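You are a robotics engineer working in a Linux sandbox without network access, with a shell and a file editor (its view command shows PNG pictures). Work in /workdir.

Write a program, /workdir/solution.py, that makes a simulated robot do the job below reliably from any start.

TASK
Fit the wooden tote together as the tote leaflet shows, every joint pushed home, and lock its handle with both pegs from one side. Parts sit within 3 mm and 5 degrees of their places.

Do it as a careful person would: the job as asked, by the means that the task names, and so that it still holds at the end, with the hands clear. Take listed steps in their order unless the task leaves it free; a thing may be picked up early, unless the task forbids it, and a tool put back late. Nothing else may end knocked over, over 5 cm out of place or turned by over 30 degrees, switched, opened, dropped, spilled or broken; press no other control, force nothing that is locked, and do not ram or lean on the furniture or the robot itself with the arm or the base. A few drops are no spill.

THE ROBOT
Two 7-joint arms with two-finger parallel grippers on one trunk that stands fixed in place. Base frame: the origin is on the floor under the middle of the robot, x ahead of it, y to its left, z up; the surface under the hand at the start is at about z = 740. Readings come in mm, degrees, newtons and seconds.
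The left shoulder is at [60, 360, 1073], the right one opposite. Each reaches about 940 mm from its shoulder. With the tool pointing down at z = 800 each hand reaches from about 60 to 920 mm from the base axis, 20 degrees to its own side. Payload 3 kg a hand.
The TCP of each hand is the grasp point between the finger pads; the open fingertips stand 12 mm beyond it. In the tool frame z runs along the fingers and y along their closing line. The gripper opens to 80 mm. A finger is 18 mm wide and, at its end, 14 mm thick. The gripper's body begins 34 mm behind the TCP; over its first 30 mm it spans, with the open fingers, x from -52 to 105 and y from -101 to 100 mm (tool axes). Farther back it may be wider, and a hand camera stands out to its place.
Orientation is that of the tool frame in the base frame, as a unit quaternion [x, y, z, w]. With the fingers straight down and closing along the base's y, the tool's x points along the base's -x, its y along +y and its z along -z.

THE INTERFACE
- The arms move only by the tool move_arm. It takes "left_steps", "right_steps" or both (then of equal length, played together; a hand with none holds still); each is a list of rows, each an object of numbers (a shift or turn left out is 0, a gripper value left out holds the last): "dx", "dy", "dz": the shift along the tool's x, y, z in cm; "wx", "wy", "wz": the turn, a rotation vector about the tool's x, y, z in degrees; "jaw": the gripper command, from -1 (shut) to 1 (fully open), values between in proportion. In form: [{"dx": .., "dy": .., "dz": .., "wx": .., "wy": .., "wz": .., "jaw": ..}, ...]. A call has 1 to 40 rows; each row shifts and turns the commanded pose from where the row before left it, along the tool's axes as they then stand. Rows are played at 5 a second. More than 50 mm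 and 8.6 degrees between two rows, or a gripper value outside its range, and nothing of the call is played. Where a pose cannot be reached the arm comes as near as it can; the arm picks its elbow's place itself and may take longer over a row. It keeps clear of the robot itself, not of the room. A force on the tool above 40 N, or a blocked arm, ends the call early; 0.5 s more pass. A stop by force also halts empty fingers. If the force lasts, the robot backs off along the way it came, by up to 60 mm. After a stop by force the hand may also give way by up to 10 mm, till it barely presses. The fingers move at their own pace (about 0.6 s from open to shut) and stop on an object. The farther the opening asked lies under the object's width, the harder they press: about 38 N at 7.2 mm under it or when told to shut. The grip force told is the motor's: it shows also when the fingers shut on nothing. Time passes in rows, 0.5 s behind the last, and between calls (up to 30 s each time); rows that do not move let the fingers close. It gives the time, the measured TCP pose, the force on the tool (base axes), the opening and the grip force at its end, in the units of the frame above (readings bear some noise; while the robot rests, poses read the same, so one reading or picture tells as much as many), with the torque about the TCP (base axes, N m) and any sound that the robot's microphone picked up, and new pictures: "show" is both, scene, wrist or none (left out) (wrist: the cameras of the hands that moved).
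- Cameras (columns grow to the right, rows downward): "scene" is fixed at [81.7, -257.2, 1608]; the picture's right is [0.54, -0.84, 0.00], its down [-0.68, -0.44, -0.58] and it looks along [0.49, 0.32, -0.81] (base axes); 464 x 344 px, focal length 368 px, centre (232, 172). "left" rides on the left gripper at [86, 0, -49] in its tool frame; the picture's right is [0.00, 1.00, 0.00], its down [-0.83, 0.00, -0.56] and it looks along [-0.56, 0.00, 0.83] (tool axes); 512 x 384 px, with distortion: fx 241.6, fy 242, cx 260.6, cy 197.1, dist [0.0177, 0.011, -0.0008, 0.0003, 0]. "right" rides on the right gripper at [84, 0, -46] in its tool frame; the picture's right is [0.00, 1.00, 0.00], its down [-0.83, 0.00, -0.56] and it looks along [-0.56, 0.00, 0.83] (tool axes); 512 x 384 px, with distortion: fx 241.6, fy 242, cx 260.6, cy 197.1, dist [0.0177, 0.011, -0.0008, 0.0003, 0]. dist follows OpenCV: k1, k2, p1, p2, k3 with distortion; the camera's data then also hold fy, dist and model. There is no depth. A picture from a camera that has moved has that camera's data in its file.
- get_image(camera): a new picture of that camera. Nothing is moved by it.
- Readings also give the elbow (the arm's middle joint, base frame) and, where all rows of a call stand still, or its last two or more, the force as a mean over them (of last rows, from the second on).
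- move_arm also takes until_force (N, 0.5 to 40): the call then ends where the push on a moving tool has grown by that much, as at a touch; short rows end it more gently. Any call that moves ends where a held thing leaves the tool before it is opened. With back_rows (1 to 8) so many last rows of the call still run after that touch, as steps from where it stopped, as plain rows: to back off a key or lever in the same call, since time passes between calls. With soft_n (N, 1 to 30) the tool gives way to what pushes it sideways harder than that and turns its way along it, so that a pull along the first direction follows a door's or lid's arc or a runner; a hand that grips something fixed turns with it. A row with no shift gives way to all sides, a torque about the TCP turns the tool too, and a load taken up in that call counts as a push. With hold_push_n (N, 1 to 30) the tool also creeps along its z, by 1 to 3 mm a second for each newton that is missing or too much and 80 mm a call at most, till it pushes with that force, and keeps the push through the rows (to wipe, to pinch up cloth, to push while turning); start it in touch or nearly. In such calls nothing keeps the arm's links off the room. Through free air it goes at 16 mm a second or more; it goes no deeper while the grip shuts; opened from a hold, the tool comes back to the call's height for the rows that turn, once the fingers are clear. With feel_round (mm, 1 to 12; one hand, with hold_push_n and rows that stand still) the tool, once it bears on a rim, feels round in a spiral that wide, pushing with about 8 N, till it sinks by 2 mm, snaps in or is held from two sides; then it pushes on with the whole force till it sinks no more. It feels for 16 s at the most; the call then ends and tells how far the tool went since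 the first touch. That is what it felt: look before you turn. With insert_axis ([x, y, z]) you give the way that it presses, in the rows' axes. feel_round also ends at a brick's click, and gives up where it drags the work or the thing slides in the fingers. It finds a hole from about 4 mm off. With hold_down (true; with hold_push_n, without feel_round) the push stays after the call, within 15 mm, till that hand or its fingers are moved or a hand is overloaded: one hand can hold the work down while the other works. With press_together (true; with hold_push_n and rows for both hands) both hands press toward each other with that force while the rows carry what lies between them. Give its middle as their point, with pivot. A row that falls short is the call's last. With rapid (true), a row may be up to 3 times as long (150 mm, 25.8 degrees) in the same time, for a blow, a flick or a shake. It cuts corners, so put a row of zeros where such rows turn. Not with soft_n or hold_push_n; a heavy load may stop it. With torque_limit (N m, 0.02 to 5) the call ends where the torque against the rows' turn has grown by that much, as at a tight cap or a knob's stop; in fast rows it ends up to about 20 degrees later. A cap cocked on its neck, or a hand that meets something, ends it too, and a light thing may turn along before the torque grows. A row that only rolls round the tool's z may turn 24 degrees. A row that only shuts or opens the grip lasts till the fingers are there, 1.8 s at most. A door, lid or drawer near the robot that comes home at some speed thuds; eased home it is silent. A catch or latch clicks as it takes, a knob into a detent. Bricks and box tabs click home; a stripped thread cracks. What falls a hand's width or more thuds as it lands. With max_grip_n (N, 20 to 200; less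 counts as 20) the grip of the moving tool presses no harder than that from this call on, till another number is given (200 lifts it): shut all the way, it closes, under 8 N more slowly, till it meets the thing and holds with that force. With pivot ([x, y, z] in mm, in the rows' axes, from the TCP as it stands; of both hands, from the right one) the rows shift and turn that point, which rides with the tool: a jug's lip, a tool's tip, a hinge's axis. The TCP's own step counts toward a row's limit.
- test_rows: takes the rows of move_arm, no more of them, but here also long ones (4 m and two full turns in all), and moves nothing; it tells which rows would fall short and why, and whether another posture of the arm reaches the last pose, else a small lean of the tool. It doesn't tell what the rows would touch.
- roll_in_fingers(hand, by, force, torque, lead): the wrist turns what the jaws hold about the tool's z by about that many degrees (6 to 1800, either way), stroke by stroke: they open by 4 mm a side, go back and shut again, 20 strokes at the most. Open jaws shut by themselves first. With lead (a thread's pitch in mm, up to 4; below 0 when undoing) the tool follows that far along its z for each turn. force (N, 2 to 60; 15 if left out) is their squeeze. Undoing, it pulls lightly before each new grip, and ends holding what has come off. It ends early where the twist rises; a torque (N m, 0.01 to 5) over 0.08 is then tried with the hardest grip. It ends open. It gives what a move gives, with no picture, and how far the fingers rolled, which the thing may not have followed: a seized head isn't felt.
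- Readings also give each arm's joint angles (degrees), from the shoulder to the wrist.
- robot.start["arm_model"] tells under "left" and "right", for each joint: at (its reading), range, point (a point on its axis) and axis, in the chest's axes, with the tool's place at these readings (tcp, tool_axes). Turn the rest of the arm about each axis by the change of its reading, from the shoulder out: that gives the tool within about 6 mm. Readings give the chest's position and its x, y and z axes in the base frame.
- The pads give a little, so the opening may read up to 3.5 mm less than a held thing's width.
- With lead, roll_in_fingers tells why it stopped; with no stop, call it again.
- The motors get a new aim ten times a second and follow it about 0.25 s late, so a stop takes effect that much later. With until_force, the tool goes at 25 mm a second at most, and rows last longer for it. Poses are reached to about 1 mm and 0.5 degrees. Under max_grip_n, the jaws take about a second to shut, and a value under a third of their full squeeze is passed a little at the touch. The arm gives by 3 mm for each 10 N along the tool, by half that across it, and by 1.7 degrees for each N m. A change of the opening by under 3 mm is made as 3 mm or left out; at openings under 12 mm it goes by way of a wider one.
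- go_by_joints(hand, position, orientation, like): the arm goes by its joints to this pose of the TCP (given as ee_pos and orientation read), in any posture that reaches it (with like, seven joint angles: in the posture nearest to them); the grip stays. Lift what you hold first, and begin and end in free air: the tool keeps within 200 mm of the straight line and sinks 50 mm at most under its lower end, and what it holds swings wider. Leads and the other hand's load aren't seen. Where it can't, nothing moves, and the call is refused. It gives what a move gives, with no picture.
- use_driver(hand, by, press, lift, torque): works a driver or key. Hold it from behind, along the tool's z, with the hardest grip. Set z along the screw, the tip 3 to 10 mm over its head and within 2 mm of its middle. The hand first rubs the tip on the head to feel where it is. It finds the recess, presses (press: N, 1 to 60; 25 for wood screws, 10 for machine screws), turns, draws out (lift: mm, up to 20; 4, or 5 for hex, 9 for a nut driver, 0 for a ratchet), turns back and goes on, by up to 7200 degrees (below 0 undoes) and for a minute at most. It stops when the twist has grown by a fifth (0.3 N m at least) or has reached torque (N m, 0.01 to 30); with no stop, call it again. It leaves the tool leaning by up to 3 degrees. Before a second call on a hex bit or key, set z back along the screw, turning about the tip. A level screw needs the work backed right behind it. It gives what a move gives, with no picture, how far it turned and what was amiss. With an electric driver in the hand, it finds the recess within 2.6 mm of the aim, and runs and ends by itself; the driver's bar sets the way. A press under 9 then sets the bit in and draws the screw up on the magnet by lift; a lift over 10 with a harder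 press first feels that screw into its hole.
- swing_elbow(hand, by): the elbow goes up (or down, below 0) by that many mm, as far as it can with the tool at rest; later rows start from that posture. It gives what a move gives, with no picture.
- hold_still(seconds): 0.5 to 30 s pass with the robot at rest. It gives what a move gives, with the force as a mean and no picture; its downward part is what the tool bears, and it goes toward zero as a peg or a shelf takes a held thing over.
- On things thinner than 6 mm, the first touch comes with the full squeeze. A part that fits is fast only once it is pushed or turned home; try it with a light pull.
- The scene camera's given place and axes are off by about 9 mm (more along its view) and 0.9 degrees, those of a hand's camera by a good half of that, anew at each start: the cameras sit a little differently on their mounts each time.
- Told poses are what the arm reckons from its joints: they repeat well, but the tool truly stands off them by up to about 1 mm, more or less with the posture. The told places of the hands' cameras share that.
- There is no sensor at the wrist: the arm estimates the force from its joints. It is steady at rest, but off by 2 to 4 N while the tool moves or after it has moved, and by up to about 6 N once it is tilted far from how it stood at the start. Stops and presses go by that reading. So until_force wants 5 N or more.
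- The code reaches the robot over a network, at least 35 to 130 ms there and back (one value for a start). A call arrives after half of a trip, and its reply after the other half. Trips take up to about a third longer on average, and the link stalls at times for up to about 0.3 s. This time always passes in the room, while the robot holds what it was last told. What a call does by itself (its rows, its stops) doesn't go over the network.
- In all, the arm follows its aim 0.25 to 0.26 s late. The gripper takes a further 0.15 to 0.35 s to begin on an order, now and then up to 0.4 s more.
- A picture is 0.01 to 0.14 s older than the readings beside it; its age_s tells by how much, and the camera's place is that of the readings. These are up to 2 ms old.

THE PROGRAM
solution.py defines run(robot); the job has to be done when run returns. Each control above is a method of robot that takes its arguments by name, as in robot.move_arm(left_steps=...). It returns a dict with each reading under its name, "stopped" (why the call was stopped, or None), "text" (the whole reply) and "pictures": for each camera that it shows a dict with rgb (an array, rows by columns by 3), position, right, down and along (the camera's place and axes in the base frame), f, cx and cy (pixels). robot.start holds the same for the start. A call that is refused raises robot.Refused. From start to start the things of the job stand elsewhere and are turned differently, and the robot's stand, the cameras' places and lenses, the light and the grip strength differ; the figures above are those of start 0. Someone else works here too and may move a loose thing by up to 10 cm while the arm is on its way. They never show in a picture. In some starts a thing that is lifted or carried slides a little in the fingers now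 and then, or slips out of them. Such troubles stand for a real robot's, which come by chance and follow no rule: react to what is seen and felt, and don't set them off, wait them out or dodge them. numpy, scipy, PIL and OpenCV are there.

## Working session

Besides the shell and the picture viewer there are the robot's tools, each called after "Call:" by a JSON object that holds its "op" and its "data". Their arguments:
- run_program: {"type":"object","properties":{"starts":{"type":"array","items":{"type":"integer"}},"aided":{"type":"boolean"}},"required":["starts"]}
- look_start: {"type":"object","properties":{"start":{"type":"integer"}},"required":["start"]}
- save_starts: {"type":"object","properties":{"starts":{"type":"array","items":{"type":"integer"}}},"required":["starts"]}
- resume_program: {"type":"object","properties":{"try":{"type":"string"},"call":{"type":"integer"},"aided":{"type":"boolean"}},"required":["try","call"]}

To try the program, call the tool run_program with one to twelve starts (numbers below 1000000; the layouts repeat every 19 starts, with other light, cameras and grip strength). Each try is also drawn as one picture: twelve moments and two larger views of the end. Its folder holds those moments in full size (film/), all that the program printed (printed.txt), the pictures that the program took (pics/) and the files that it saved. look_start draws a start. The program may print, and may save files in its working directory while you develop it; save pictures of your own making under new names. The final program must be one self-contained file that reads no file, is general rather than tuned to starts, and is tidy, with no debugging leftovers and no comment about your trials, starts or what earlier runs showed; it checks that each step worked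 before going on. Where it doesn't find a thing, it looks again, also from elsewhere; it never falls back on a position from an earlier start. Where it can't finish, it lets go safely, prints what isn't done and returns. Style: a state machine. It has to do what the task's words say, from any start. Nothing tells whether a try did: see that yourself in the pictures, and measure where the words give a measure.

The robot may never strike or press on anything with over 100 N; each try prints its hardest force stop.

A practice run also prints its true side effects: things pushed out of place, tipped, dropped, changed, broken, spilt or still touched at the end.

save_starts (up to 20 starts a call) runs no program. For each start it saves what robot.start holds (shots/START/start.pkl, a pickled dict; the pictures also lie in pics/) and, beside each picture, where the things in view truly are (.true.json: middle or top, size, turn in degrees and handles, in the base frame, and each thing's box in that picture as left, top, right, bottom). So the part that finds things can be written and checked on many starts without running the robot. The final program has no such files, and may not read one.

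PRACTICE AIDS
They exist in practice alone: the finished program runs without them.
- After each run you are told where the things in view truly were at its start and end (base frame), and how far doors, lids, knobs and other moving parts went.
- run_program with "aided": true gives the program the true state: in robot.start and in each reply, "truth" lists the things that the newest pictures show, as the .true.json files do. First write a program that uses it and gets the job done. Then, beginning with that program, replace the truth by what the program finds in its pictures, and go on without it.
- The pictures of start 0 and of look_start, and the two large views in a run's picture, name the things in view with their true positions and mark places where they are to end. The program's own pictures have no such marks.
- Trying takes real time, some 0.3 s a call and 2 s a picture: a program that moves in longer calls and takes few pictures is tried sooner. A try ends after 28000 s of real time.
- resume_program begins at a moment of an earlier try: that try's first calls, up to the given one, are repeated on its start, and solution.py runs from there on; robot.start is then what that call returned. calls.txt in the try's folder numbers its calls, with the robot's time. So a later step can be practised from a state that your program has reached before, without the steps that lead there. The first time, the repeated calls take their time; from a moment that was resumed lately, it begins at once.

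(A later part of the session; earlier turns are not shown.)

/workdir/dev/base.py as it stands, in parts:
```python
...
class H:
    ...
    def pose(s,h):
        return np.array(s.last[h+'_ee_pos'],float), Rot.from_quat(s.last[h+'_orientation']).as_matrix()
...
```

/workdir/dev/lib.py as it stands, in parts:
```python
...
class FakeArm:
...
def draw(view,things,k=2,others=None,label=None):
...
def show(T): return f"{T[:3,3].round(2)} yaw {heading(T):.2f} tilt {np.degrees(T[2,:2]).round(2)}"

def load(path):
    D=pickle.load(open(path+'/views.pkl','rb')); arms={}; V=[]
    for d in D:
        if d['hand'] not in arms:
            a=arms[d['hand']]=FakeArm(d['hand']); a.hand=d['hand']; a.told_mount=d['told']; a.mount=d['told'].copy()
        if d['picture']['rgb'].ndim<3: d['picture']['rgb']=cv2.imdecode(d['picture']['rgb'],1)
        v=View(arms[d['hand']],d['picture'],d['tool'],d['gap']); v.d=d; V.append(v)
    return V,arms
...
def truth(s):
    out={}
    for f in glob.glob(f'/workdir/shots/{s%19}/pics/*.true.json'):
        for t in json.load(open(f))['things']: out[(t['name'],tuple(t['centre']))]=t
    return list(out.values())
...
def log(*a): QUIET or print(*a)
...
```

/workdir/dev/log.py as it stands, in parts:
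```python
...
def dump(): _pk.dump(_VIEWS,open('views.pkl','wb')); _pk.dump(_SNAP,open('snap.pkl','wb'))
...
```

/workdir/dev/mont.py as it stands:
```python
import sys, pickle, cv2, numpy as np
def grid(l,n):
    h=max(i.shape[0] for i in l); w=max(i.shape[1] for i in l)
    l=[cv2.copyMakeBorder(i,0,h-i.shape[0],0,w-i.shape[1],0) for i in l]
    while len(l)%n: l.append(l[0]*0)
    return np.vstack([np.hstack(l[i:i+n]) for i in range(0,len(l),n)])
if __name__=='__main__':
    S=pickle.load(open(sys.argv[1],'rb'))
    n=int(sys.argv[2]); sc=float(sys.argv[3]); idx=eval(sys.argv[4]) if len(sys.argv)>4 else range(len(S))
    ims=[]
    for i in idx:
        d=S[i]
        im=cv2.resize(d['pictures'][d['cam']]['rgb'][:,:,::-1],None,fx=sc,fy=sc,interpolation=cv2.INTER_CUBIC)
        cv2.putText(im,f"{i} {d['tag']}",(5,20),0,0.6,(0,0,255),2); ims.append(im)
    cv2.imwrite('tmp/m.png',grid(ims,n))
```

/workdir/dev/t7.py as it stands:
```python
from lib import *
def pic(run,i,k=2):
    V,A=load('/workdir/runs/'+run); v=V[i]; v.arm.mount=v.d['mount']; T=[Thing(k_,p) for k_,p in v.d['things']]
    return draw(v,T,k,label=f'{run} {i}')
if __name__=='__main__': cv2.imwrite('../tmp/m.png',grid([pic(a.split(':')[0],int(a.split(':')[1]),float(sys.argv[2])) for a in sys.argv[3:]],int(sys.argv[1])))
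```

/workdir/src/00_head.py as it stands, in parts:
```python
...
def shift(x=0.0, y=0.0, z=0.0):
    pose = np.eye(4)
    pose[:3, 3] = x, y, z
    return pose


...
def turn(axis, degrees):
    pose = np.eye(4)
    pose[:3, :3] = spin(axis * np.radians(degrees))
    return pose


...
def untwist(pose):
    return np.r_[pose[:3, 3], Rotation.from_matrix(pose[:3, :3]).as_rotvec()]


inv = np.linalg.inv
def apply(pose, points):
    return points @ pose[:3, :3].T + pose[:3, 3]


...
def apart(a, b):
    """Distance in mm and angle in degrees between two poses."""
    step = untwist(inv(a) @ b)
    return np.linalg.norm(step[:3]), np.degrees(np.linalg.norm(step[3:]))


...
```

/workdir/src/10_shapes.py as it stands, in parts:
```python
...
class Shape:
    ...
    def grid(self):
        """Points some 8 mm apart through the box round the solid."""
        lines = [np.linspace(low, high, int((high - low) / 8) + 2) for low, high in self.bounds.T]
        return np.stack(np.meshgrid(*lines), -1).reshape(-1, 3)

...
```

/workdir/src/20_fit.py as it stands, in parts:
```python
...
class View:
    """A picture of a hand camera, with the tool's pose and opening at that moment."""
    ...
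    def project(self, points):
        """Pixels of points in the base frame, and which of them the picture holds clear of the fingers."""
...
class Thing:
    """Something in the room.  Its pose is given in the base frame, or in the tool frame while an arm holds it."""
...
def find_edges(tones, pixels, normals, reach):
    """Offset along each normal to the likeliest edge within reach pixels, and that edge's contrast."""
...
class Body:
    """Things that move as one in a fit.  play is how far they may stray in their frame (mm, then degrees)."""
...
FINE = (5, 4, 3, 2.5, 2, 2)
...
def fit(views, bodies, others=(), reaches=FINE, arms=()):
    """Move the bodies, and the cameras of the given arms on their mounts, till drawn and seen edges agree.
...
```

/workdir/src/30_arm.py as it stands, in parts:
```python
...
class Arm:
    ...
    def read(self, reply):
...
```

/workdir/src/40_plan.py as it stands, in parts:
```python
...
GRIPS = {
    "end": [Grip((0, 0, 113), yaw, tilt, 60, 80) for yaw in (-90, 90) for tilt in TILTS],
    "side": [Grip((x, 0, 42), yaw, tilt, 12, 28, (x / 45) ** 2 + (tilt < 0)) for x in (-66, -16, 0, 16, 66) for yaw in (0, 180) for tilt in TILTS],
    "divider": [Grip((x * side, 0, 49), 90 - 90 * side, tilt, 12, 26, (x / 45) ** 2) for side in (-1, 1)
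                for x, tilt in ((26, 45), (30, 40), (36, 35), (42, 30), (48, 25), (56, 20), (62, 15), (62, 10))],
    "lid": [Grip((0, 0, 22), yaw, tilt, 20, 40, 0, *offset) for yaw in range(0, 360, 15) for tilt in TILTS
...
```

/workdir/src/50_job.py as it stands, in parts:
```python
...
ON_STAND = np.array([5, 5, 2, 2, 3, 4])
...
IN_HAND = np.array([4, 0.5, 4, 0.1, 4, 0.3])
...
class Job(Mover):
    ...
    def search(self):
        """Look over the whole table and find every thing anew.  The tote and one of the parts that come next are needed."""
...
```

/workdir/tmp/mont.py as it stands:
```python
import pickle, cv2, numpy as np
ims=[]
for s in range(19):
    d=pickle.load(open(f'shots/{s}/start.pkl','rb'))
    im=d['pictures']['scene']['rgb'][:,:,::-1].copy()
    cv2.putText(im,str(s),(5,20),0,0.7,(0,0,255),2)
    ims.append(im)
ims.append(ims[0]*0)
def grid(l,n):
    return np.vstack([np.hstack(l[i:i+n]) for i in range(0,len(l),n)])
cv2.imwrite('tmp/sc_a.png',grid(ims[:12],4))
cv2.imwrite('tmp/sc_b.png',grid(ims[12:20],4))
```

View /workdir/tmp/m.png

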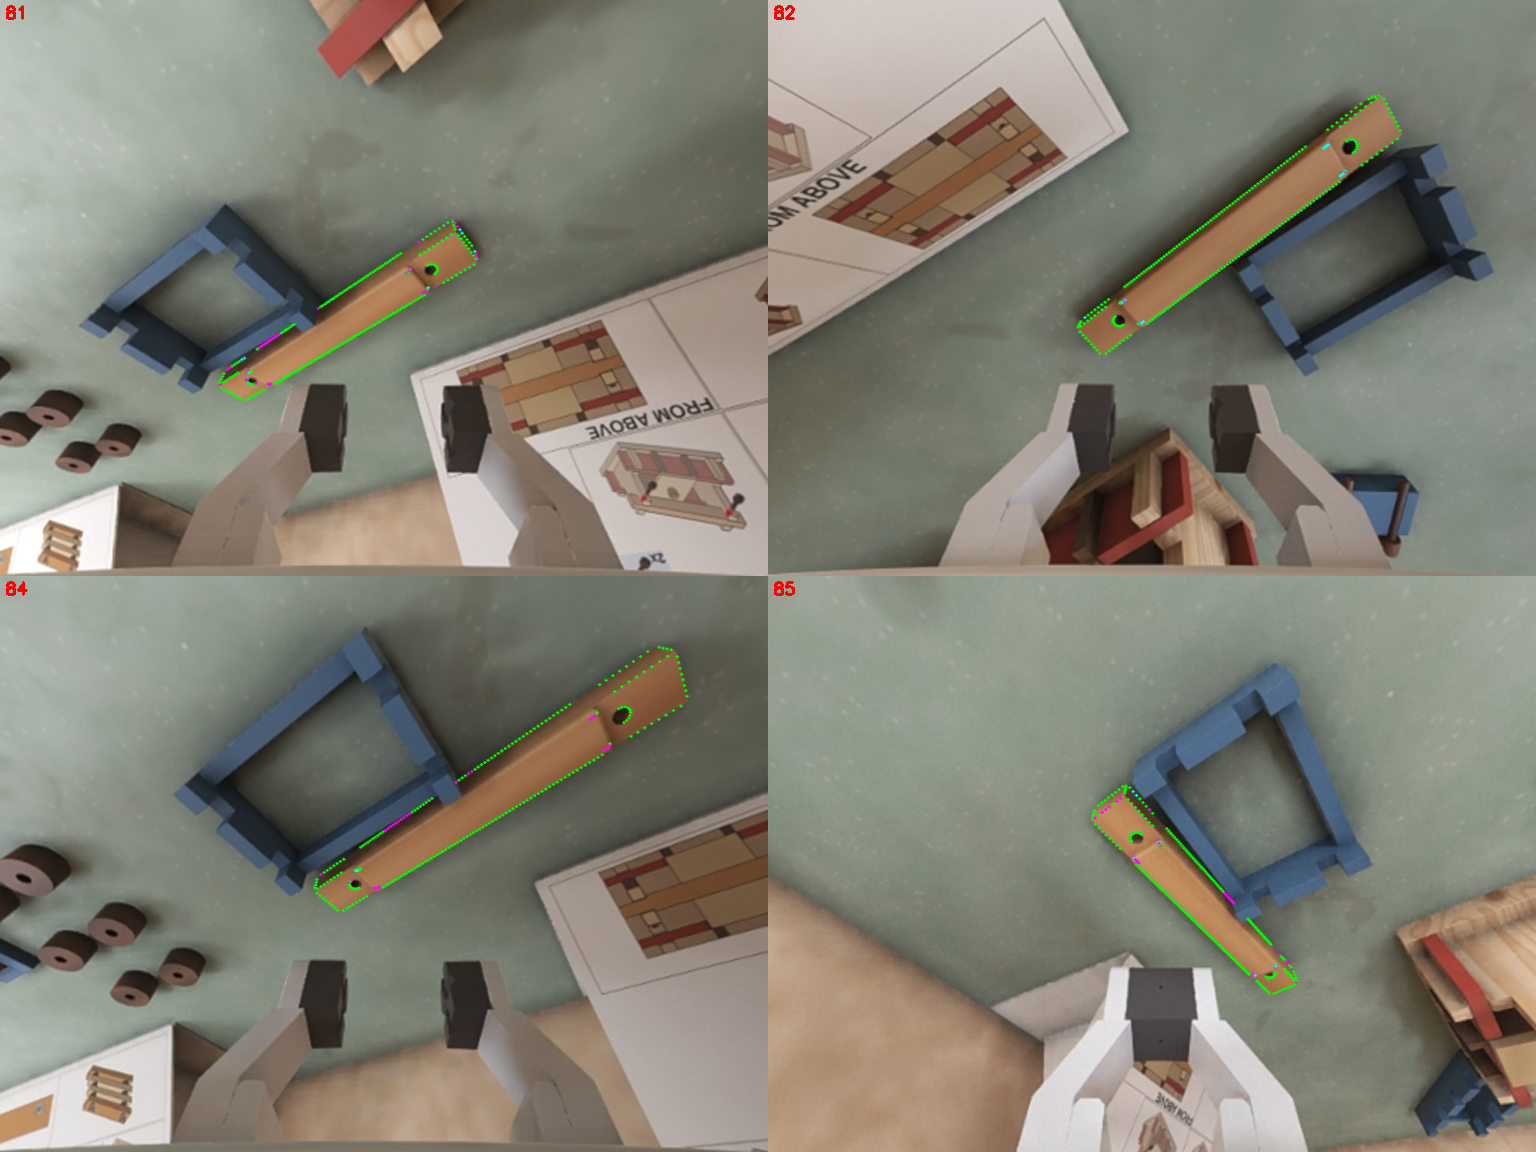

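```bash
cd /workdir; n=$(grep -n "choose peg" runs/046_start71/log.txt | tail -1 | cut -d: -f1); sed -n "$n,\$p" runs/046_start71/log.txt | cut -c1-150 | grep -v "find " | awk 'NR<45 || /in hand|==|Trouble/' | head -80
```

```text
choose peg right 6.4 ((-13.5, 0, 0), 180, 0, 0, 0) 0
== fetch t=899.5 real=1250
  see peg 119 m 0.90/116 [ 0.8  1.9  4.  -0.   3.4 -0.9] true-est [ 0.6 -0.1  0.4]
  see peg 120 m 0.79/231 [ 0.1 -0.3  0.3 -0.   1.4 -0.2] true-est [0.7 0.3 0.7]
  gap 16.6 [0.5 0.8 0.3]
  in hand 121 m 0.76/102 [ 0.  -0.   0.2 -0.  -0.8 -0.1] 16.6
== bring t=920.6 real=1267
== align t=925.2 real=1273
  in hand 122 m 0.68/101 [ 0.3  0.1  0.4 -0.  -5.6 -0. ] 16.4
  tote m 0.80/302 [-0.7 -0.8  0.7 -0.1  0.3 -0.1] true-est [ 0.8  0.  -0.7]
  hold 3.2 [493.01 108.25 908.92] yaw 115.18 tilt [-36.63  -0.26]
  bears 10.3 [-4.4  1.  28.1] 1.7
  fork 123 m 1.00/48 [-1.  -0.5  0.  -0.  -0.  -0.1]
  in hand 124 m 0.80/103 [ 1.1  0.  -0.6 -0.  -7.1  0.1] 16.4
  askew [-0.83  1.28  1.89 -0.39  1.44 -0.12]
  in hand 125 m 0.77/101 [ 0.4  0.1  0.8 -0.  -6.   0.1] 16.4
  askew [ 1.05  0.24 -1.41 -0.12 -1.17  0.29]
    from [-0.47 -0.88 67.07]
== pin t=952.9 real=1321
     [ 0.  0. 67.] [-0.17  0.03 67.34] [-1.4 -0.3  0. ] 0.4
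     [ 0.  0. 65.] [-0.07 -0.74 64.97] [-0.9 -0.2  0.2] 0.1
     [ 0.  0. 63.] [-0.87 -0.2  63.15] [-1.  -1.6  0.5] 0.4
     [ 0.  0. 61.] [-0.57 -0.42 61.03] [-1.6 -1.1  1.8] 0.9
     [ 0.  0. 59.] [-0.74 -0.5  60.48] [-0.6 -0.6  7.1] 4.8
     [ 0.    0.   65.48] [-0.47 -0.38 64.97] [-2.  -0.2 -1.8] -1.3
  in hand 126 m 0.77/101 [-0.1  0.1  1.3 -0.  -5.4  0.1] 16.4
     [-1.1   0.   65.48] [-1.27 -0.36 65.11] [-1.2 -0.5 -1.8] -1.2
     [-1.1   0.   63.48] [-1.77 -0.57 62.64] [-1.1 -1.  -0.8] -1.2
     [-1.1   0.   61.48] [-1.67 -0.18 61.21] [-0.9 -1.1  0.1] -0.2
     [-1.1   0.   59.48] [-1.84 -0.43 60.92] [-0.1 -0.6  4.3] 3.5
     [-1.1   0.   57.48] [-1.63 -0.53 59.48] [ 0.  -0.7  8.8] 6.2
     [-1.1   0.   64.48] [-1.27 -0.68 63.66] [-1.6 -1.2 -2.3] -1.9
  in hand 127 m 0.70/102 [-0.1  0.1  1.3 -0.  -5.3  0. ] 16.4
     [ 1.1   0.   64.48] [ 0.83  0.16 64.38] [-1.5 -0.  -0.3] -0.2
     [ 1.1   0.   62.48] [ 0.93 -0.12 62.35] [-0.7 -1.2 -0.2] -0.2
     [ 1.1   0.   60.48] [ 0.93 -0.04 60.32] [-1.5 -0.4 -0.8] -0.5
     [ 1.1   0.   58.48] [ 0.76 -0.22 60.09] [-1.   0.3  4. ] 3.5
     [ 1.1   0.   56.48] [ 0.56 -0.49 58.9 ] [-0.2  0.2  7.4] 5.9
     [ 1.1  0.  63.9] [ 0.83 -0.34 63.17] [-0.6  0.2 -1.5] -1.4
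     [ 0.   1.  63.9] [ 0.03  0.66 63.5 ] [-0.5  0.5 -1.5] -1.1
     [ 0.   1.  61.9] [-0.67  0.65 61.42] [-0.2  0.5 -0.7] -0.8
     [ 0.   1.  59.9] [-0.47  0.25 59.55] [-0.4  0.3 -0. ] -0.4
     [ 0.   1.  57.9] [-0.3   0.2  59.17] [-0.2 -0.   4.2] 3.3
     [ 0.   1.  55.9] [-0.5   0.02 58.16] [0.5 0.7 9.1] 6.6
Trouble: the peg did not go in
== recover t=1030.6 real=1474
== set_down t=1049.8 real=1501
== finish t=1063.5 real=1514
```

```bash
cd /workdir/dev; cat > t34.py <<'E'
from lib import *
run=sys.argv[1]; V,A=load('/workdir/runs/'+run)
for i in map(int,sys.argv[2:]):
    v=V[i]; P=[apply(inv(v.tool),np.array(t['centre'],float)) for t in v.d['truth'] if t['name']=='locking peg']
    nx=V[i+1]; E=min((inv(nx.tool)@p for k,p in nx.d['things'] if k=='peg'),key=lambda T:np.linalg.norm(T[:3,3]))
    print(i,'true',min(P,key=np.linalg.norm) if P else None,'est',apply(E,np.array([24.,0,0])),'tip',apply(E,np.array([64.,0,0])))
E
python t34.py 046_start71 121 122 123 124 125 126 127 128; python t7.py 2 1.5 046_start71:121 046_start71:122 046_start71:125 046_start71:127
```

```text
121 true [37.12 -0.36 -0.3 ] est [37.5  -0.11  0.72] tip [77.5  -0.2   1.27]
122 true [36.69 -0.07  3.21] est [37.57  0.11  4.14] tip [77.38  0.1   8.07]
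123 true [36.99  0.21  3.63] est [37.57  0.11  4.14] tip [77.38  0.1   8.07]
124 true [36.44 -0.02  2.8 ] est [38.35  0.1   3.98] tip [78.04  0.16  8.92]
125 true [36.55 -0.19  2.83] est [37.65  0.14  4.73] tip [77.43  0.2   8.95]
126 true [36.37 -0.23  3.22] est [37.65  0.14  4.73] tip [77.43  0.2   8.95]Traceback (most recent call last):
  File "/workdir/dev/t34.py", line 5, in <module>
    nx=V[i+1]; E=min((inv(nx.tool)@p for k,p in nx.d['things'] if k=='peg'),key=lambda T:np.linalg.norm(T[:3,3]))
       ~^^^^^
IndexError: list index out of range
```

View /workdir/tmp/m.png

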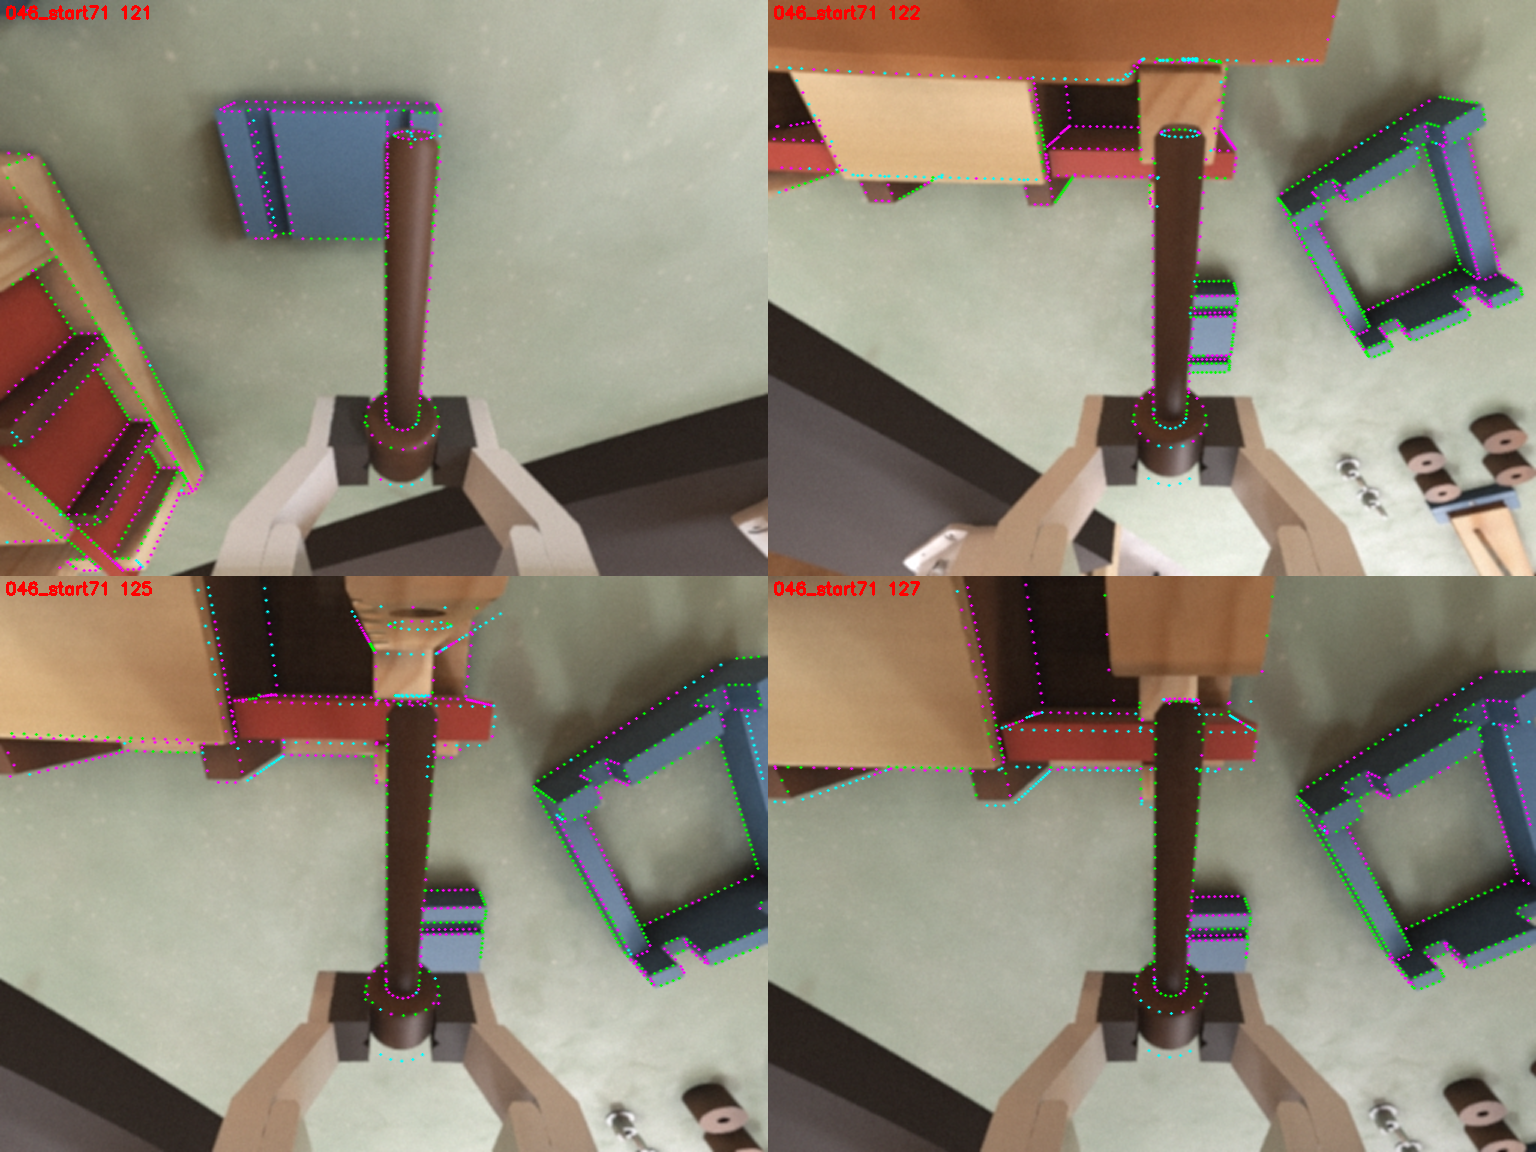

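```bash
cd /workdir/dev; cat > t35.py <<'E'
from lib import *
def told(b): return f"m {b.match:.2f}/{b.count} {(untwist(b.frame)*[1,1,1,57,57,57]).round(1)}"
V,A=load('/workdir/runs/046_start71'); g=[g for g in GRIPS['peg'] if g.name==((-13.5,0,0),180,0,0,0)][0]
print(V[121].d['mount'][:3,3],V[121].d['told'][:3,3])
ims=[]
for i in (121,122,124,125,127):
    v=V[i]; v.arm.mount=v.d['mount']
    peg=Thing('peg',inv(g.tool)); peg.holder=v.arm
    W=[]
    for x in (6,14,22,30,38,46,52,57):
        P=np.array([[x+d,y,0] for d in (-1,0,1) for y in (-4,4)],float); uv=v.project(apply(v.tool@peg.pose,P))[0]
        o,c=find_edges(v.tones,uv,np.tile([1.,0],(6,1)),5); u=(uv[:,0]+o).reshape(3,2).mean(0); W.append(abs(u[0]-u[1])/abs(uv[2,0]-uv[3,0]))
    print(i,np.round(W,3))
    for z,p in ((0,0),(3.5,0),(2,-2),(0,-6)):
        peg.pose=shift(z=z)@turn(Y,p)@inv(g.tool); b=Body([peg],IN_HAND,peg.pose@g.tool); fit([v],[b],[],FINE); print('    ',z,p,told(b))
    ims.append(cv2.resize(v.rgb[70:340,225:315,::-1],None,fx=3.4,fy=3.4,interpolation=cv2.INTER_CUBIC))
cv2.imwrite('../tmp/m.png',grid(ims,5))
E
python t35.py
```

```text
[ 87.27  -3.33 -55.53] [ 85.9   0.1 -49.3]
121 [1.01 0.96 0.96 0.96 0.98 0.98 0.98 0.99]
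     0 0 m 0.78/102 [-0.  -0.   0.1  0.  -0.9 -0.1]
     3.5 0 m 0.72/102 [-0.   0.   1.4 -0.   0.  -0.2]
     2 -2 m 0.69/102 [ 0.  -0.   1.   0.  -0.8 -0.1]
     0 -6 m 0.64/102 [ 0.1 -0.   0.2  0.  -1.9 -0.1]
122 [1.01 0.89 0.9  0.88 0.95 0.91 0.9  0.91]
     0 0 m 0.65/101 [-0.6  0.2  1.2  0.  -4.4 -0.1]
     3.5 0 m 0.72/102 [ 0.   0.1  2.3  0.  -3.1 -0.1]
     2 -2 m 0.70/101 [ 0.1  0.1  1.3  0.  -3.8 -0.1]
     0 -6 m 0.69/101 [ 0.2  0.1  0.3 -0.  -6.1  0. ]
124 [1.02 0.89 0.93 0.95 0.9  0.91 0.9  0.91]
     0 0 m 0.69/101 [-0.5  0.1  1.   0.  -4.5 -0. ]
     3.5 0 m 0.73/102 [-0.1  0.2  2.4  0.  -3.5 -0. ]
     2 -2 m 0.71/101 [-0.1  0.2  2.1  0.  -3.5 -0.1]
     0 -6 m 0.75/101 [-0.   0.1  0.7  0.  -5.1 -0. ]
125 [1.02 0.88 0.91 0.95 0.91 0.91 0.91 0.91]
     0 0 m 0.56/101 [-0.6  0.1  1.1  0.  -4.4  0. ]
     3.5 0 m 0.70/102 [ 0.1  0.2  3.1  0.  -2.4 -0. ]
     2 -2 m 0.71/101 [ 0.3  0.1  1.1 -0.  -5.   0.1]
     0 -6 m 0.80/101 [ 0.4  0.1  0.7 -0.  -5.9  0.1]
127 [0.92 0.88 0.89 0.95 0.9  0.91 0.9  0.91]
     0 0 m 0.62/101 [ 0.   0.1  0.5  0.  -5.1 -0. ]
     3.5 0 m 0.66/102 [-0.2  0.2  3.2  0.  -2.6 -0.1]
     2 -2 m 0.69/101 [-0.1  0.1  1.4 -0.  -4.7  0. ]
     0 -6 m 0.72/101 [-0.1  0.1  1.1 -0.  -5.4  0. ]
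```

View /workdir/tmp/m.png

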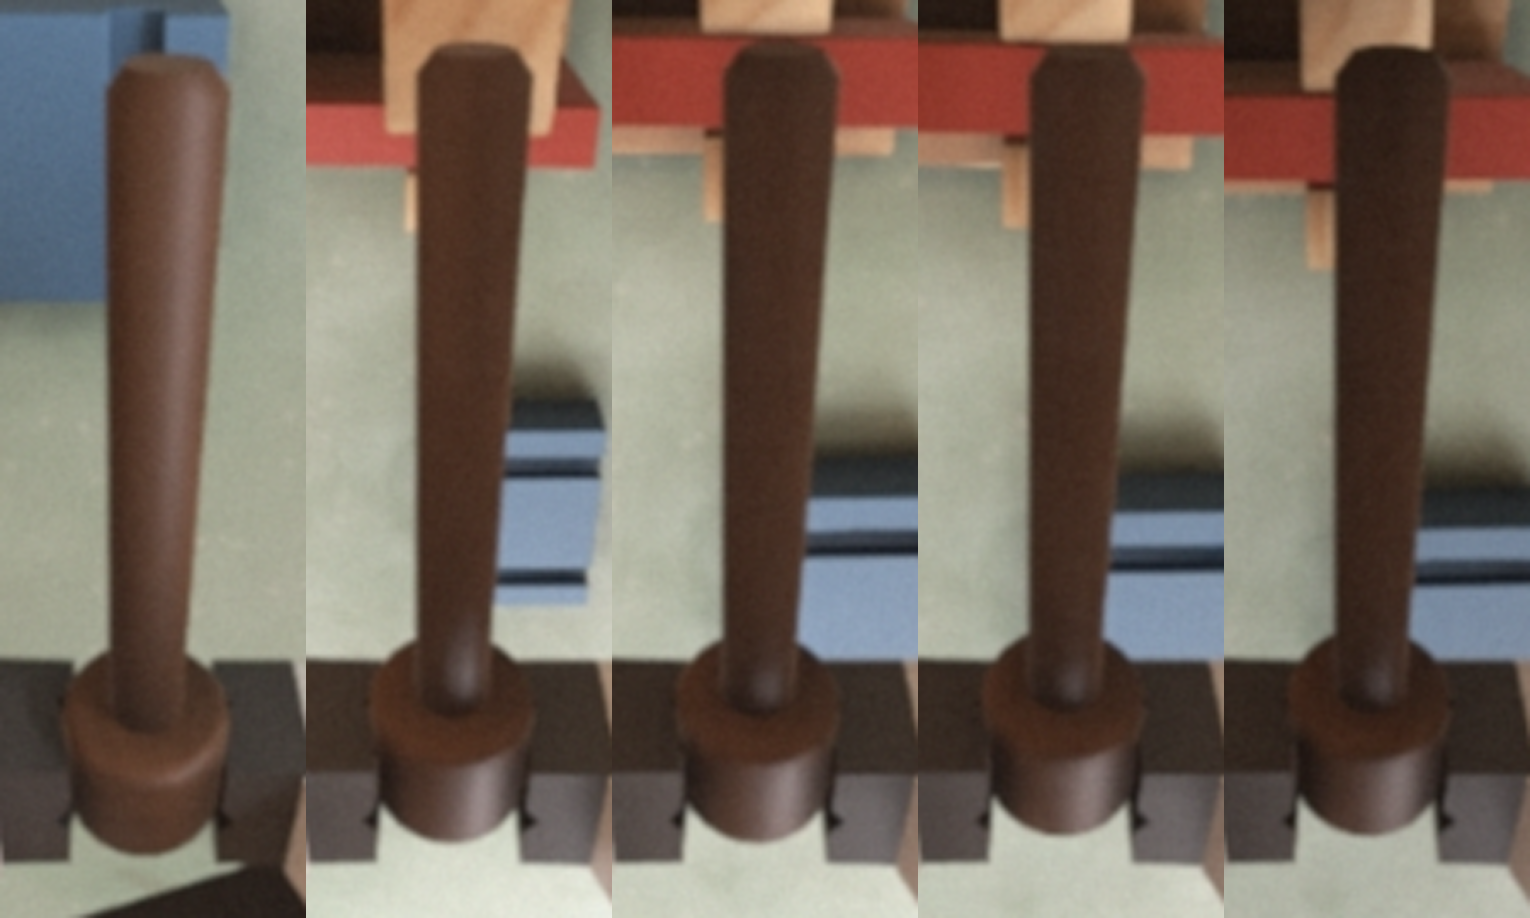

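```bash
cd /workdir/dev; python - <<'E'
from lib import *
for t in truth(3):
    if 'peg' in t['name']: print({k:v for k,v in t.items() if k!='box'})
V,A=load('/workdir/runs/046_start71')
ims=[]
for i in (120,):
    v=V[i]; v.arm.mount=v.d['mount']; T=[Thing(k,p) for k,p in V[121].d['things']]
    T0=[Thing(k,p) for k,p in v.d['things']]
    peg=min((t for t in T0 if t.kind=='peg'),key=lambda t:apart(t.pose,v.tool)[0]); b=Body([peg],ON_STAND); fit([V[119],V[120]],[b],T0,FINE); print(b.match,show(peg.pose))
    for j in (119,120):
        im=draw(V[j],[peg],5,T0); c=(V[j].project(apply(peg.pose,np.array([[24.,0,0]])))[0][0]*5).astype(int)
        ims.append(im[max(c[1]-480,0):max(c[1]-480,0)+860,c[0]-200:c[0]+200])
cv2.imwrite('../tmp/m.png',grid(ims,2))
E
```

```text
{'name': 'locking peg', 'centre': [579.0, -81.0, 760.0], 'size': [18.0, 18.0, 80.0], 'yaw': 53.0, 'tilt': 90, 'foot_top_z': [750.0, 770.0]}
{'name': 'locking peg', 'centre': [550.0, -120.0, 760.0], 'size': [18.0, 18.0, 80.0], 'yaw': 53.0, 'tilt': 90, 'foot_top_z': [750.0, 770.0]}
{'name': 'peg rest', 'centre': [567.0, -103.0, 750.0], 'size': [80.0, 50.0, 21.0], 'yaw': -127.0, 'tilt': 0, 'foot_top_z': [740.0, 761.0]}
0.7995254054214015 [ 489.45 -162.03  759.84] yaw -33.14 tilt [-1.24 -0.08]
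```

View /workdir/tmp/m.png

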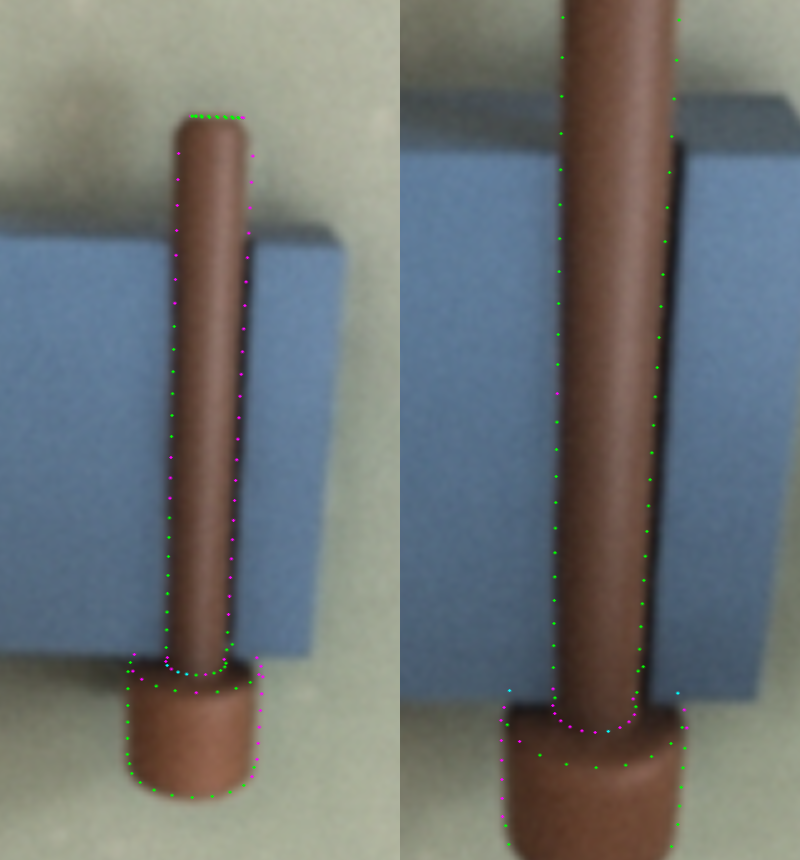

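```bash
cd /workdir/dev; cat > t36.py <<'E'
from lib import *
import re
g0={g.name:g for g in GRIPS['peg']}
R=[]
for d in sorted(glob.glob('/workdir/runs/04[2-6]*')):
    try: L=open(d+'/log.txt').read().split('\n')
    except: continue
    idx=[];g=None
    for l in L:
        if l.startswith('choose'): g=g0.get(eval(re.search(r'\(\(.*\)',l).group(0))) if l.startswith('choose peg') else None
        if g and 'in hand' in l: idx.append((int(l.split()[2]),g))
    if not idx: continue
    D=pickle.load(open(d+'/views.pkl','rb'))
    for i,g in idx:
        if i+1>=len(D): continue
        x=D[i]; P=[apply(inv(x['tool']),np.array(t['centre'],float)) for t in x['truth'] if t['name']=='locking peg']
        if not P: continue
        nx=D[i+1]; E=min((inv(nx['tool'])@p for k,p in nx['things'] if k=='peg'),key=lambda T:np.linalg.norm(T[:3,3]))
        R.append(dict(run=d.split('/')[-1],i=i,grip=g.name,true=min(P,key=np.linalg.norm),d=x,est=E))
pickle.dump(R,open('/workdir/tmp/pegviews.pkl','wb')); print(len(R))
E
python t36.py; cat > t37.py <<'E'
from lib import *
g0={g.name:g for g in GRIPS['peg']}
R=pickle.load(open('/workdir/tmp/pegviews.pkl','rb'))
def mk(r):
    d=r['d']; a=FakeArm(d['hand']); a.mount=d['mount']; p=dict(d['picture']); p['rgb']=cv2.imdecode(p['rgb'],1); return View(a,p,d['tool'],d['gap'])
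if __name__=='__main__':
  out=[]
  for r in R:
    v=mk(r); g=g0[r['grip']]; E=r['est']
    if np.linalg.norm(E[:3,3])>30: continue
    E=shift(*(r['true']-apply(E,np.array([24.,0,0])))*(0,0,1))@E
    row=[]
    for gam in (0.5,1,1.5,2.2):
        tones=cv2.GaussianBlur(255*((v.rgb.astype(np.float32)+4)/255)**gam,(0,0),0.6)
        P=np.array([[x,y,0] for x in range(14,36,2) for y in (-4,4)],float); uv=v.project(apply(v.tool@E,P))[0]
        o,c=find_edges(tones,uv,np.tile([1.,0],(len(P),1)),4); u=(uv[:,0]+o).reshape(-1,2); w=uv[:,0].reshape(-1,2)
        row.append(np.median(abs(u[:,0]-u[:,1])-abs(w[:,0]-w[:,1])))
    out.append(row); print(r['run'],r['i'],r['grip'][2],np.round(row,1),end=' | ' if len(out)%3 else '\n')
  print(); print(np.mean(out,0),np.std(out,0))
E
python t37.py
```

```text
51
045_start66 74 0 [0.3 0.4 0.5 0.5] | 045_start66 75 0 [0.3 0.5 0.7 0.8] | 045_start66 77 0 [0.5 0.6 0.7 0.8]
045_start66 82 0 [0.6 0.7 0.8 1. ] | 045_start66 83 0 [0.1 0.2 0.3 0.4] | 045_start66 85 0 [0.9 1.  0.9 1.2]
045_start70 91 0 [-0.3 -0.2 -0.1  0.1] | 045_start70 92 0 [-0.3 -0.1 -0.   0.2] | 045_start70 94 0 [-0.2 -0.1 -0.   0.1]
045_start70 99 15 [-1.1 -0.7 -0.5 -0.1] | 045_start70 100 15 [-1.  -0.7 -0.5 -0.3] | 045_start70 102 15 [-1.1 -0.8 -0.6 -0.5]
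045_start77 68 0 [0.3 0.6 0.7 0.7] | 045_start77 69 0 [-0.3 -0.2 -0.2 -0. ] | 045_start77 71 0 [-0.1 -0.   0.1  0.2]
045_start77 76 30 [-0.2 -0.2 -0.2 -0.2] | 045_start77 77 30 [-0.6 -0.5 -0.3 -0.2] | 045_start77 79 30 [-0.6 -0.5 -0.4 -0.2]
045_start78 81 0 [-1.1 -0.7 -0.4 -0. ] | 045_start78 82 0 [-1.1 -0.8 -0.4 -0.1] | 045_start78 84 0 [-1.2 -0.8 -0.5 -0. ]
046_start71 114 0 [-0.6 -0.3  0.   0.1] | 046_start71 115 0 [-0.9 -0.4 -0.1  0.2] | 046_start71 121 0 [-1.2 -0.9 -0.6 -0.2]
046_start71 122 0 [-1.2 -0.7 -0.2  0.3] | 046_start71 124 0 [-0.9 -0.5 -0.3  0.2] | 046_start71 125 0 [-1.7 -1.2 -0.6 -0.2]
046_start71 126 0 [-1.2 -1.  -0.4 -0. ] | 046_start72 71 0 [-0.2 -0.1  0.   0.1] | 046_start72 72 0 [0.  0.1 0.3 0.5]
046_start72 74 0 [-0.2 -0.   0.1  0.4] | 046_start72 79 0 [-0.6 -0.4 -0.1  0.1] | 046_start72 80 0 [-0.6 -0.4 -0.1  0.3]
046_start72 82 0 [-0.7 -0.5 -0.2  0.1] | 046_start73 72 30 [0.7 0.8 1.  1.2] | 046_start73 73 30 [-0.9 -0.8 -0.4 -0.1]
046_start73 75 30 [-1.  -0.9 -0.6 -0.2] | 046_start73 80 30 [-1.  -0.9 -0.6 -0.4] | 046_start73 81 30 [-0.6 -0.5 -0.3 -0.1]

[-0.49 -0.28 -0.06  0.17] [0.62 0.54 0.45 0.42]
```

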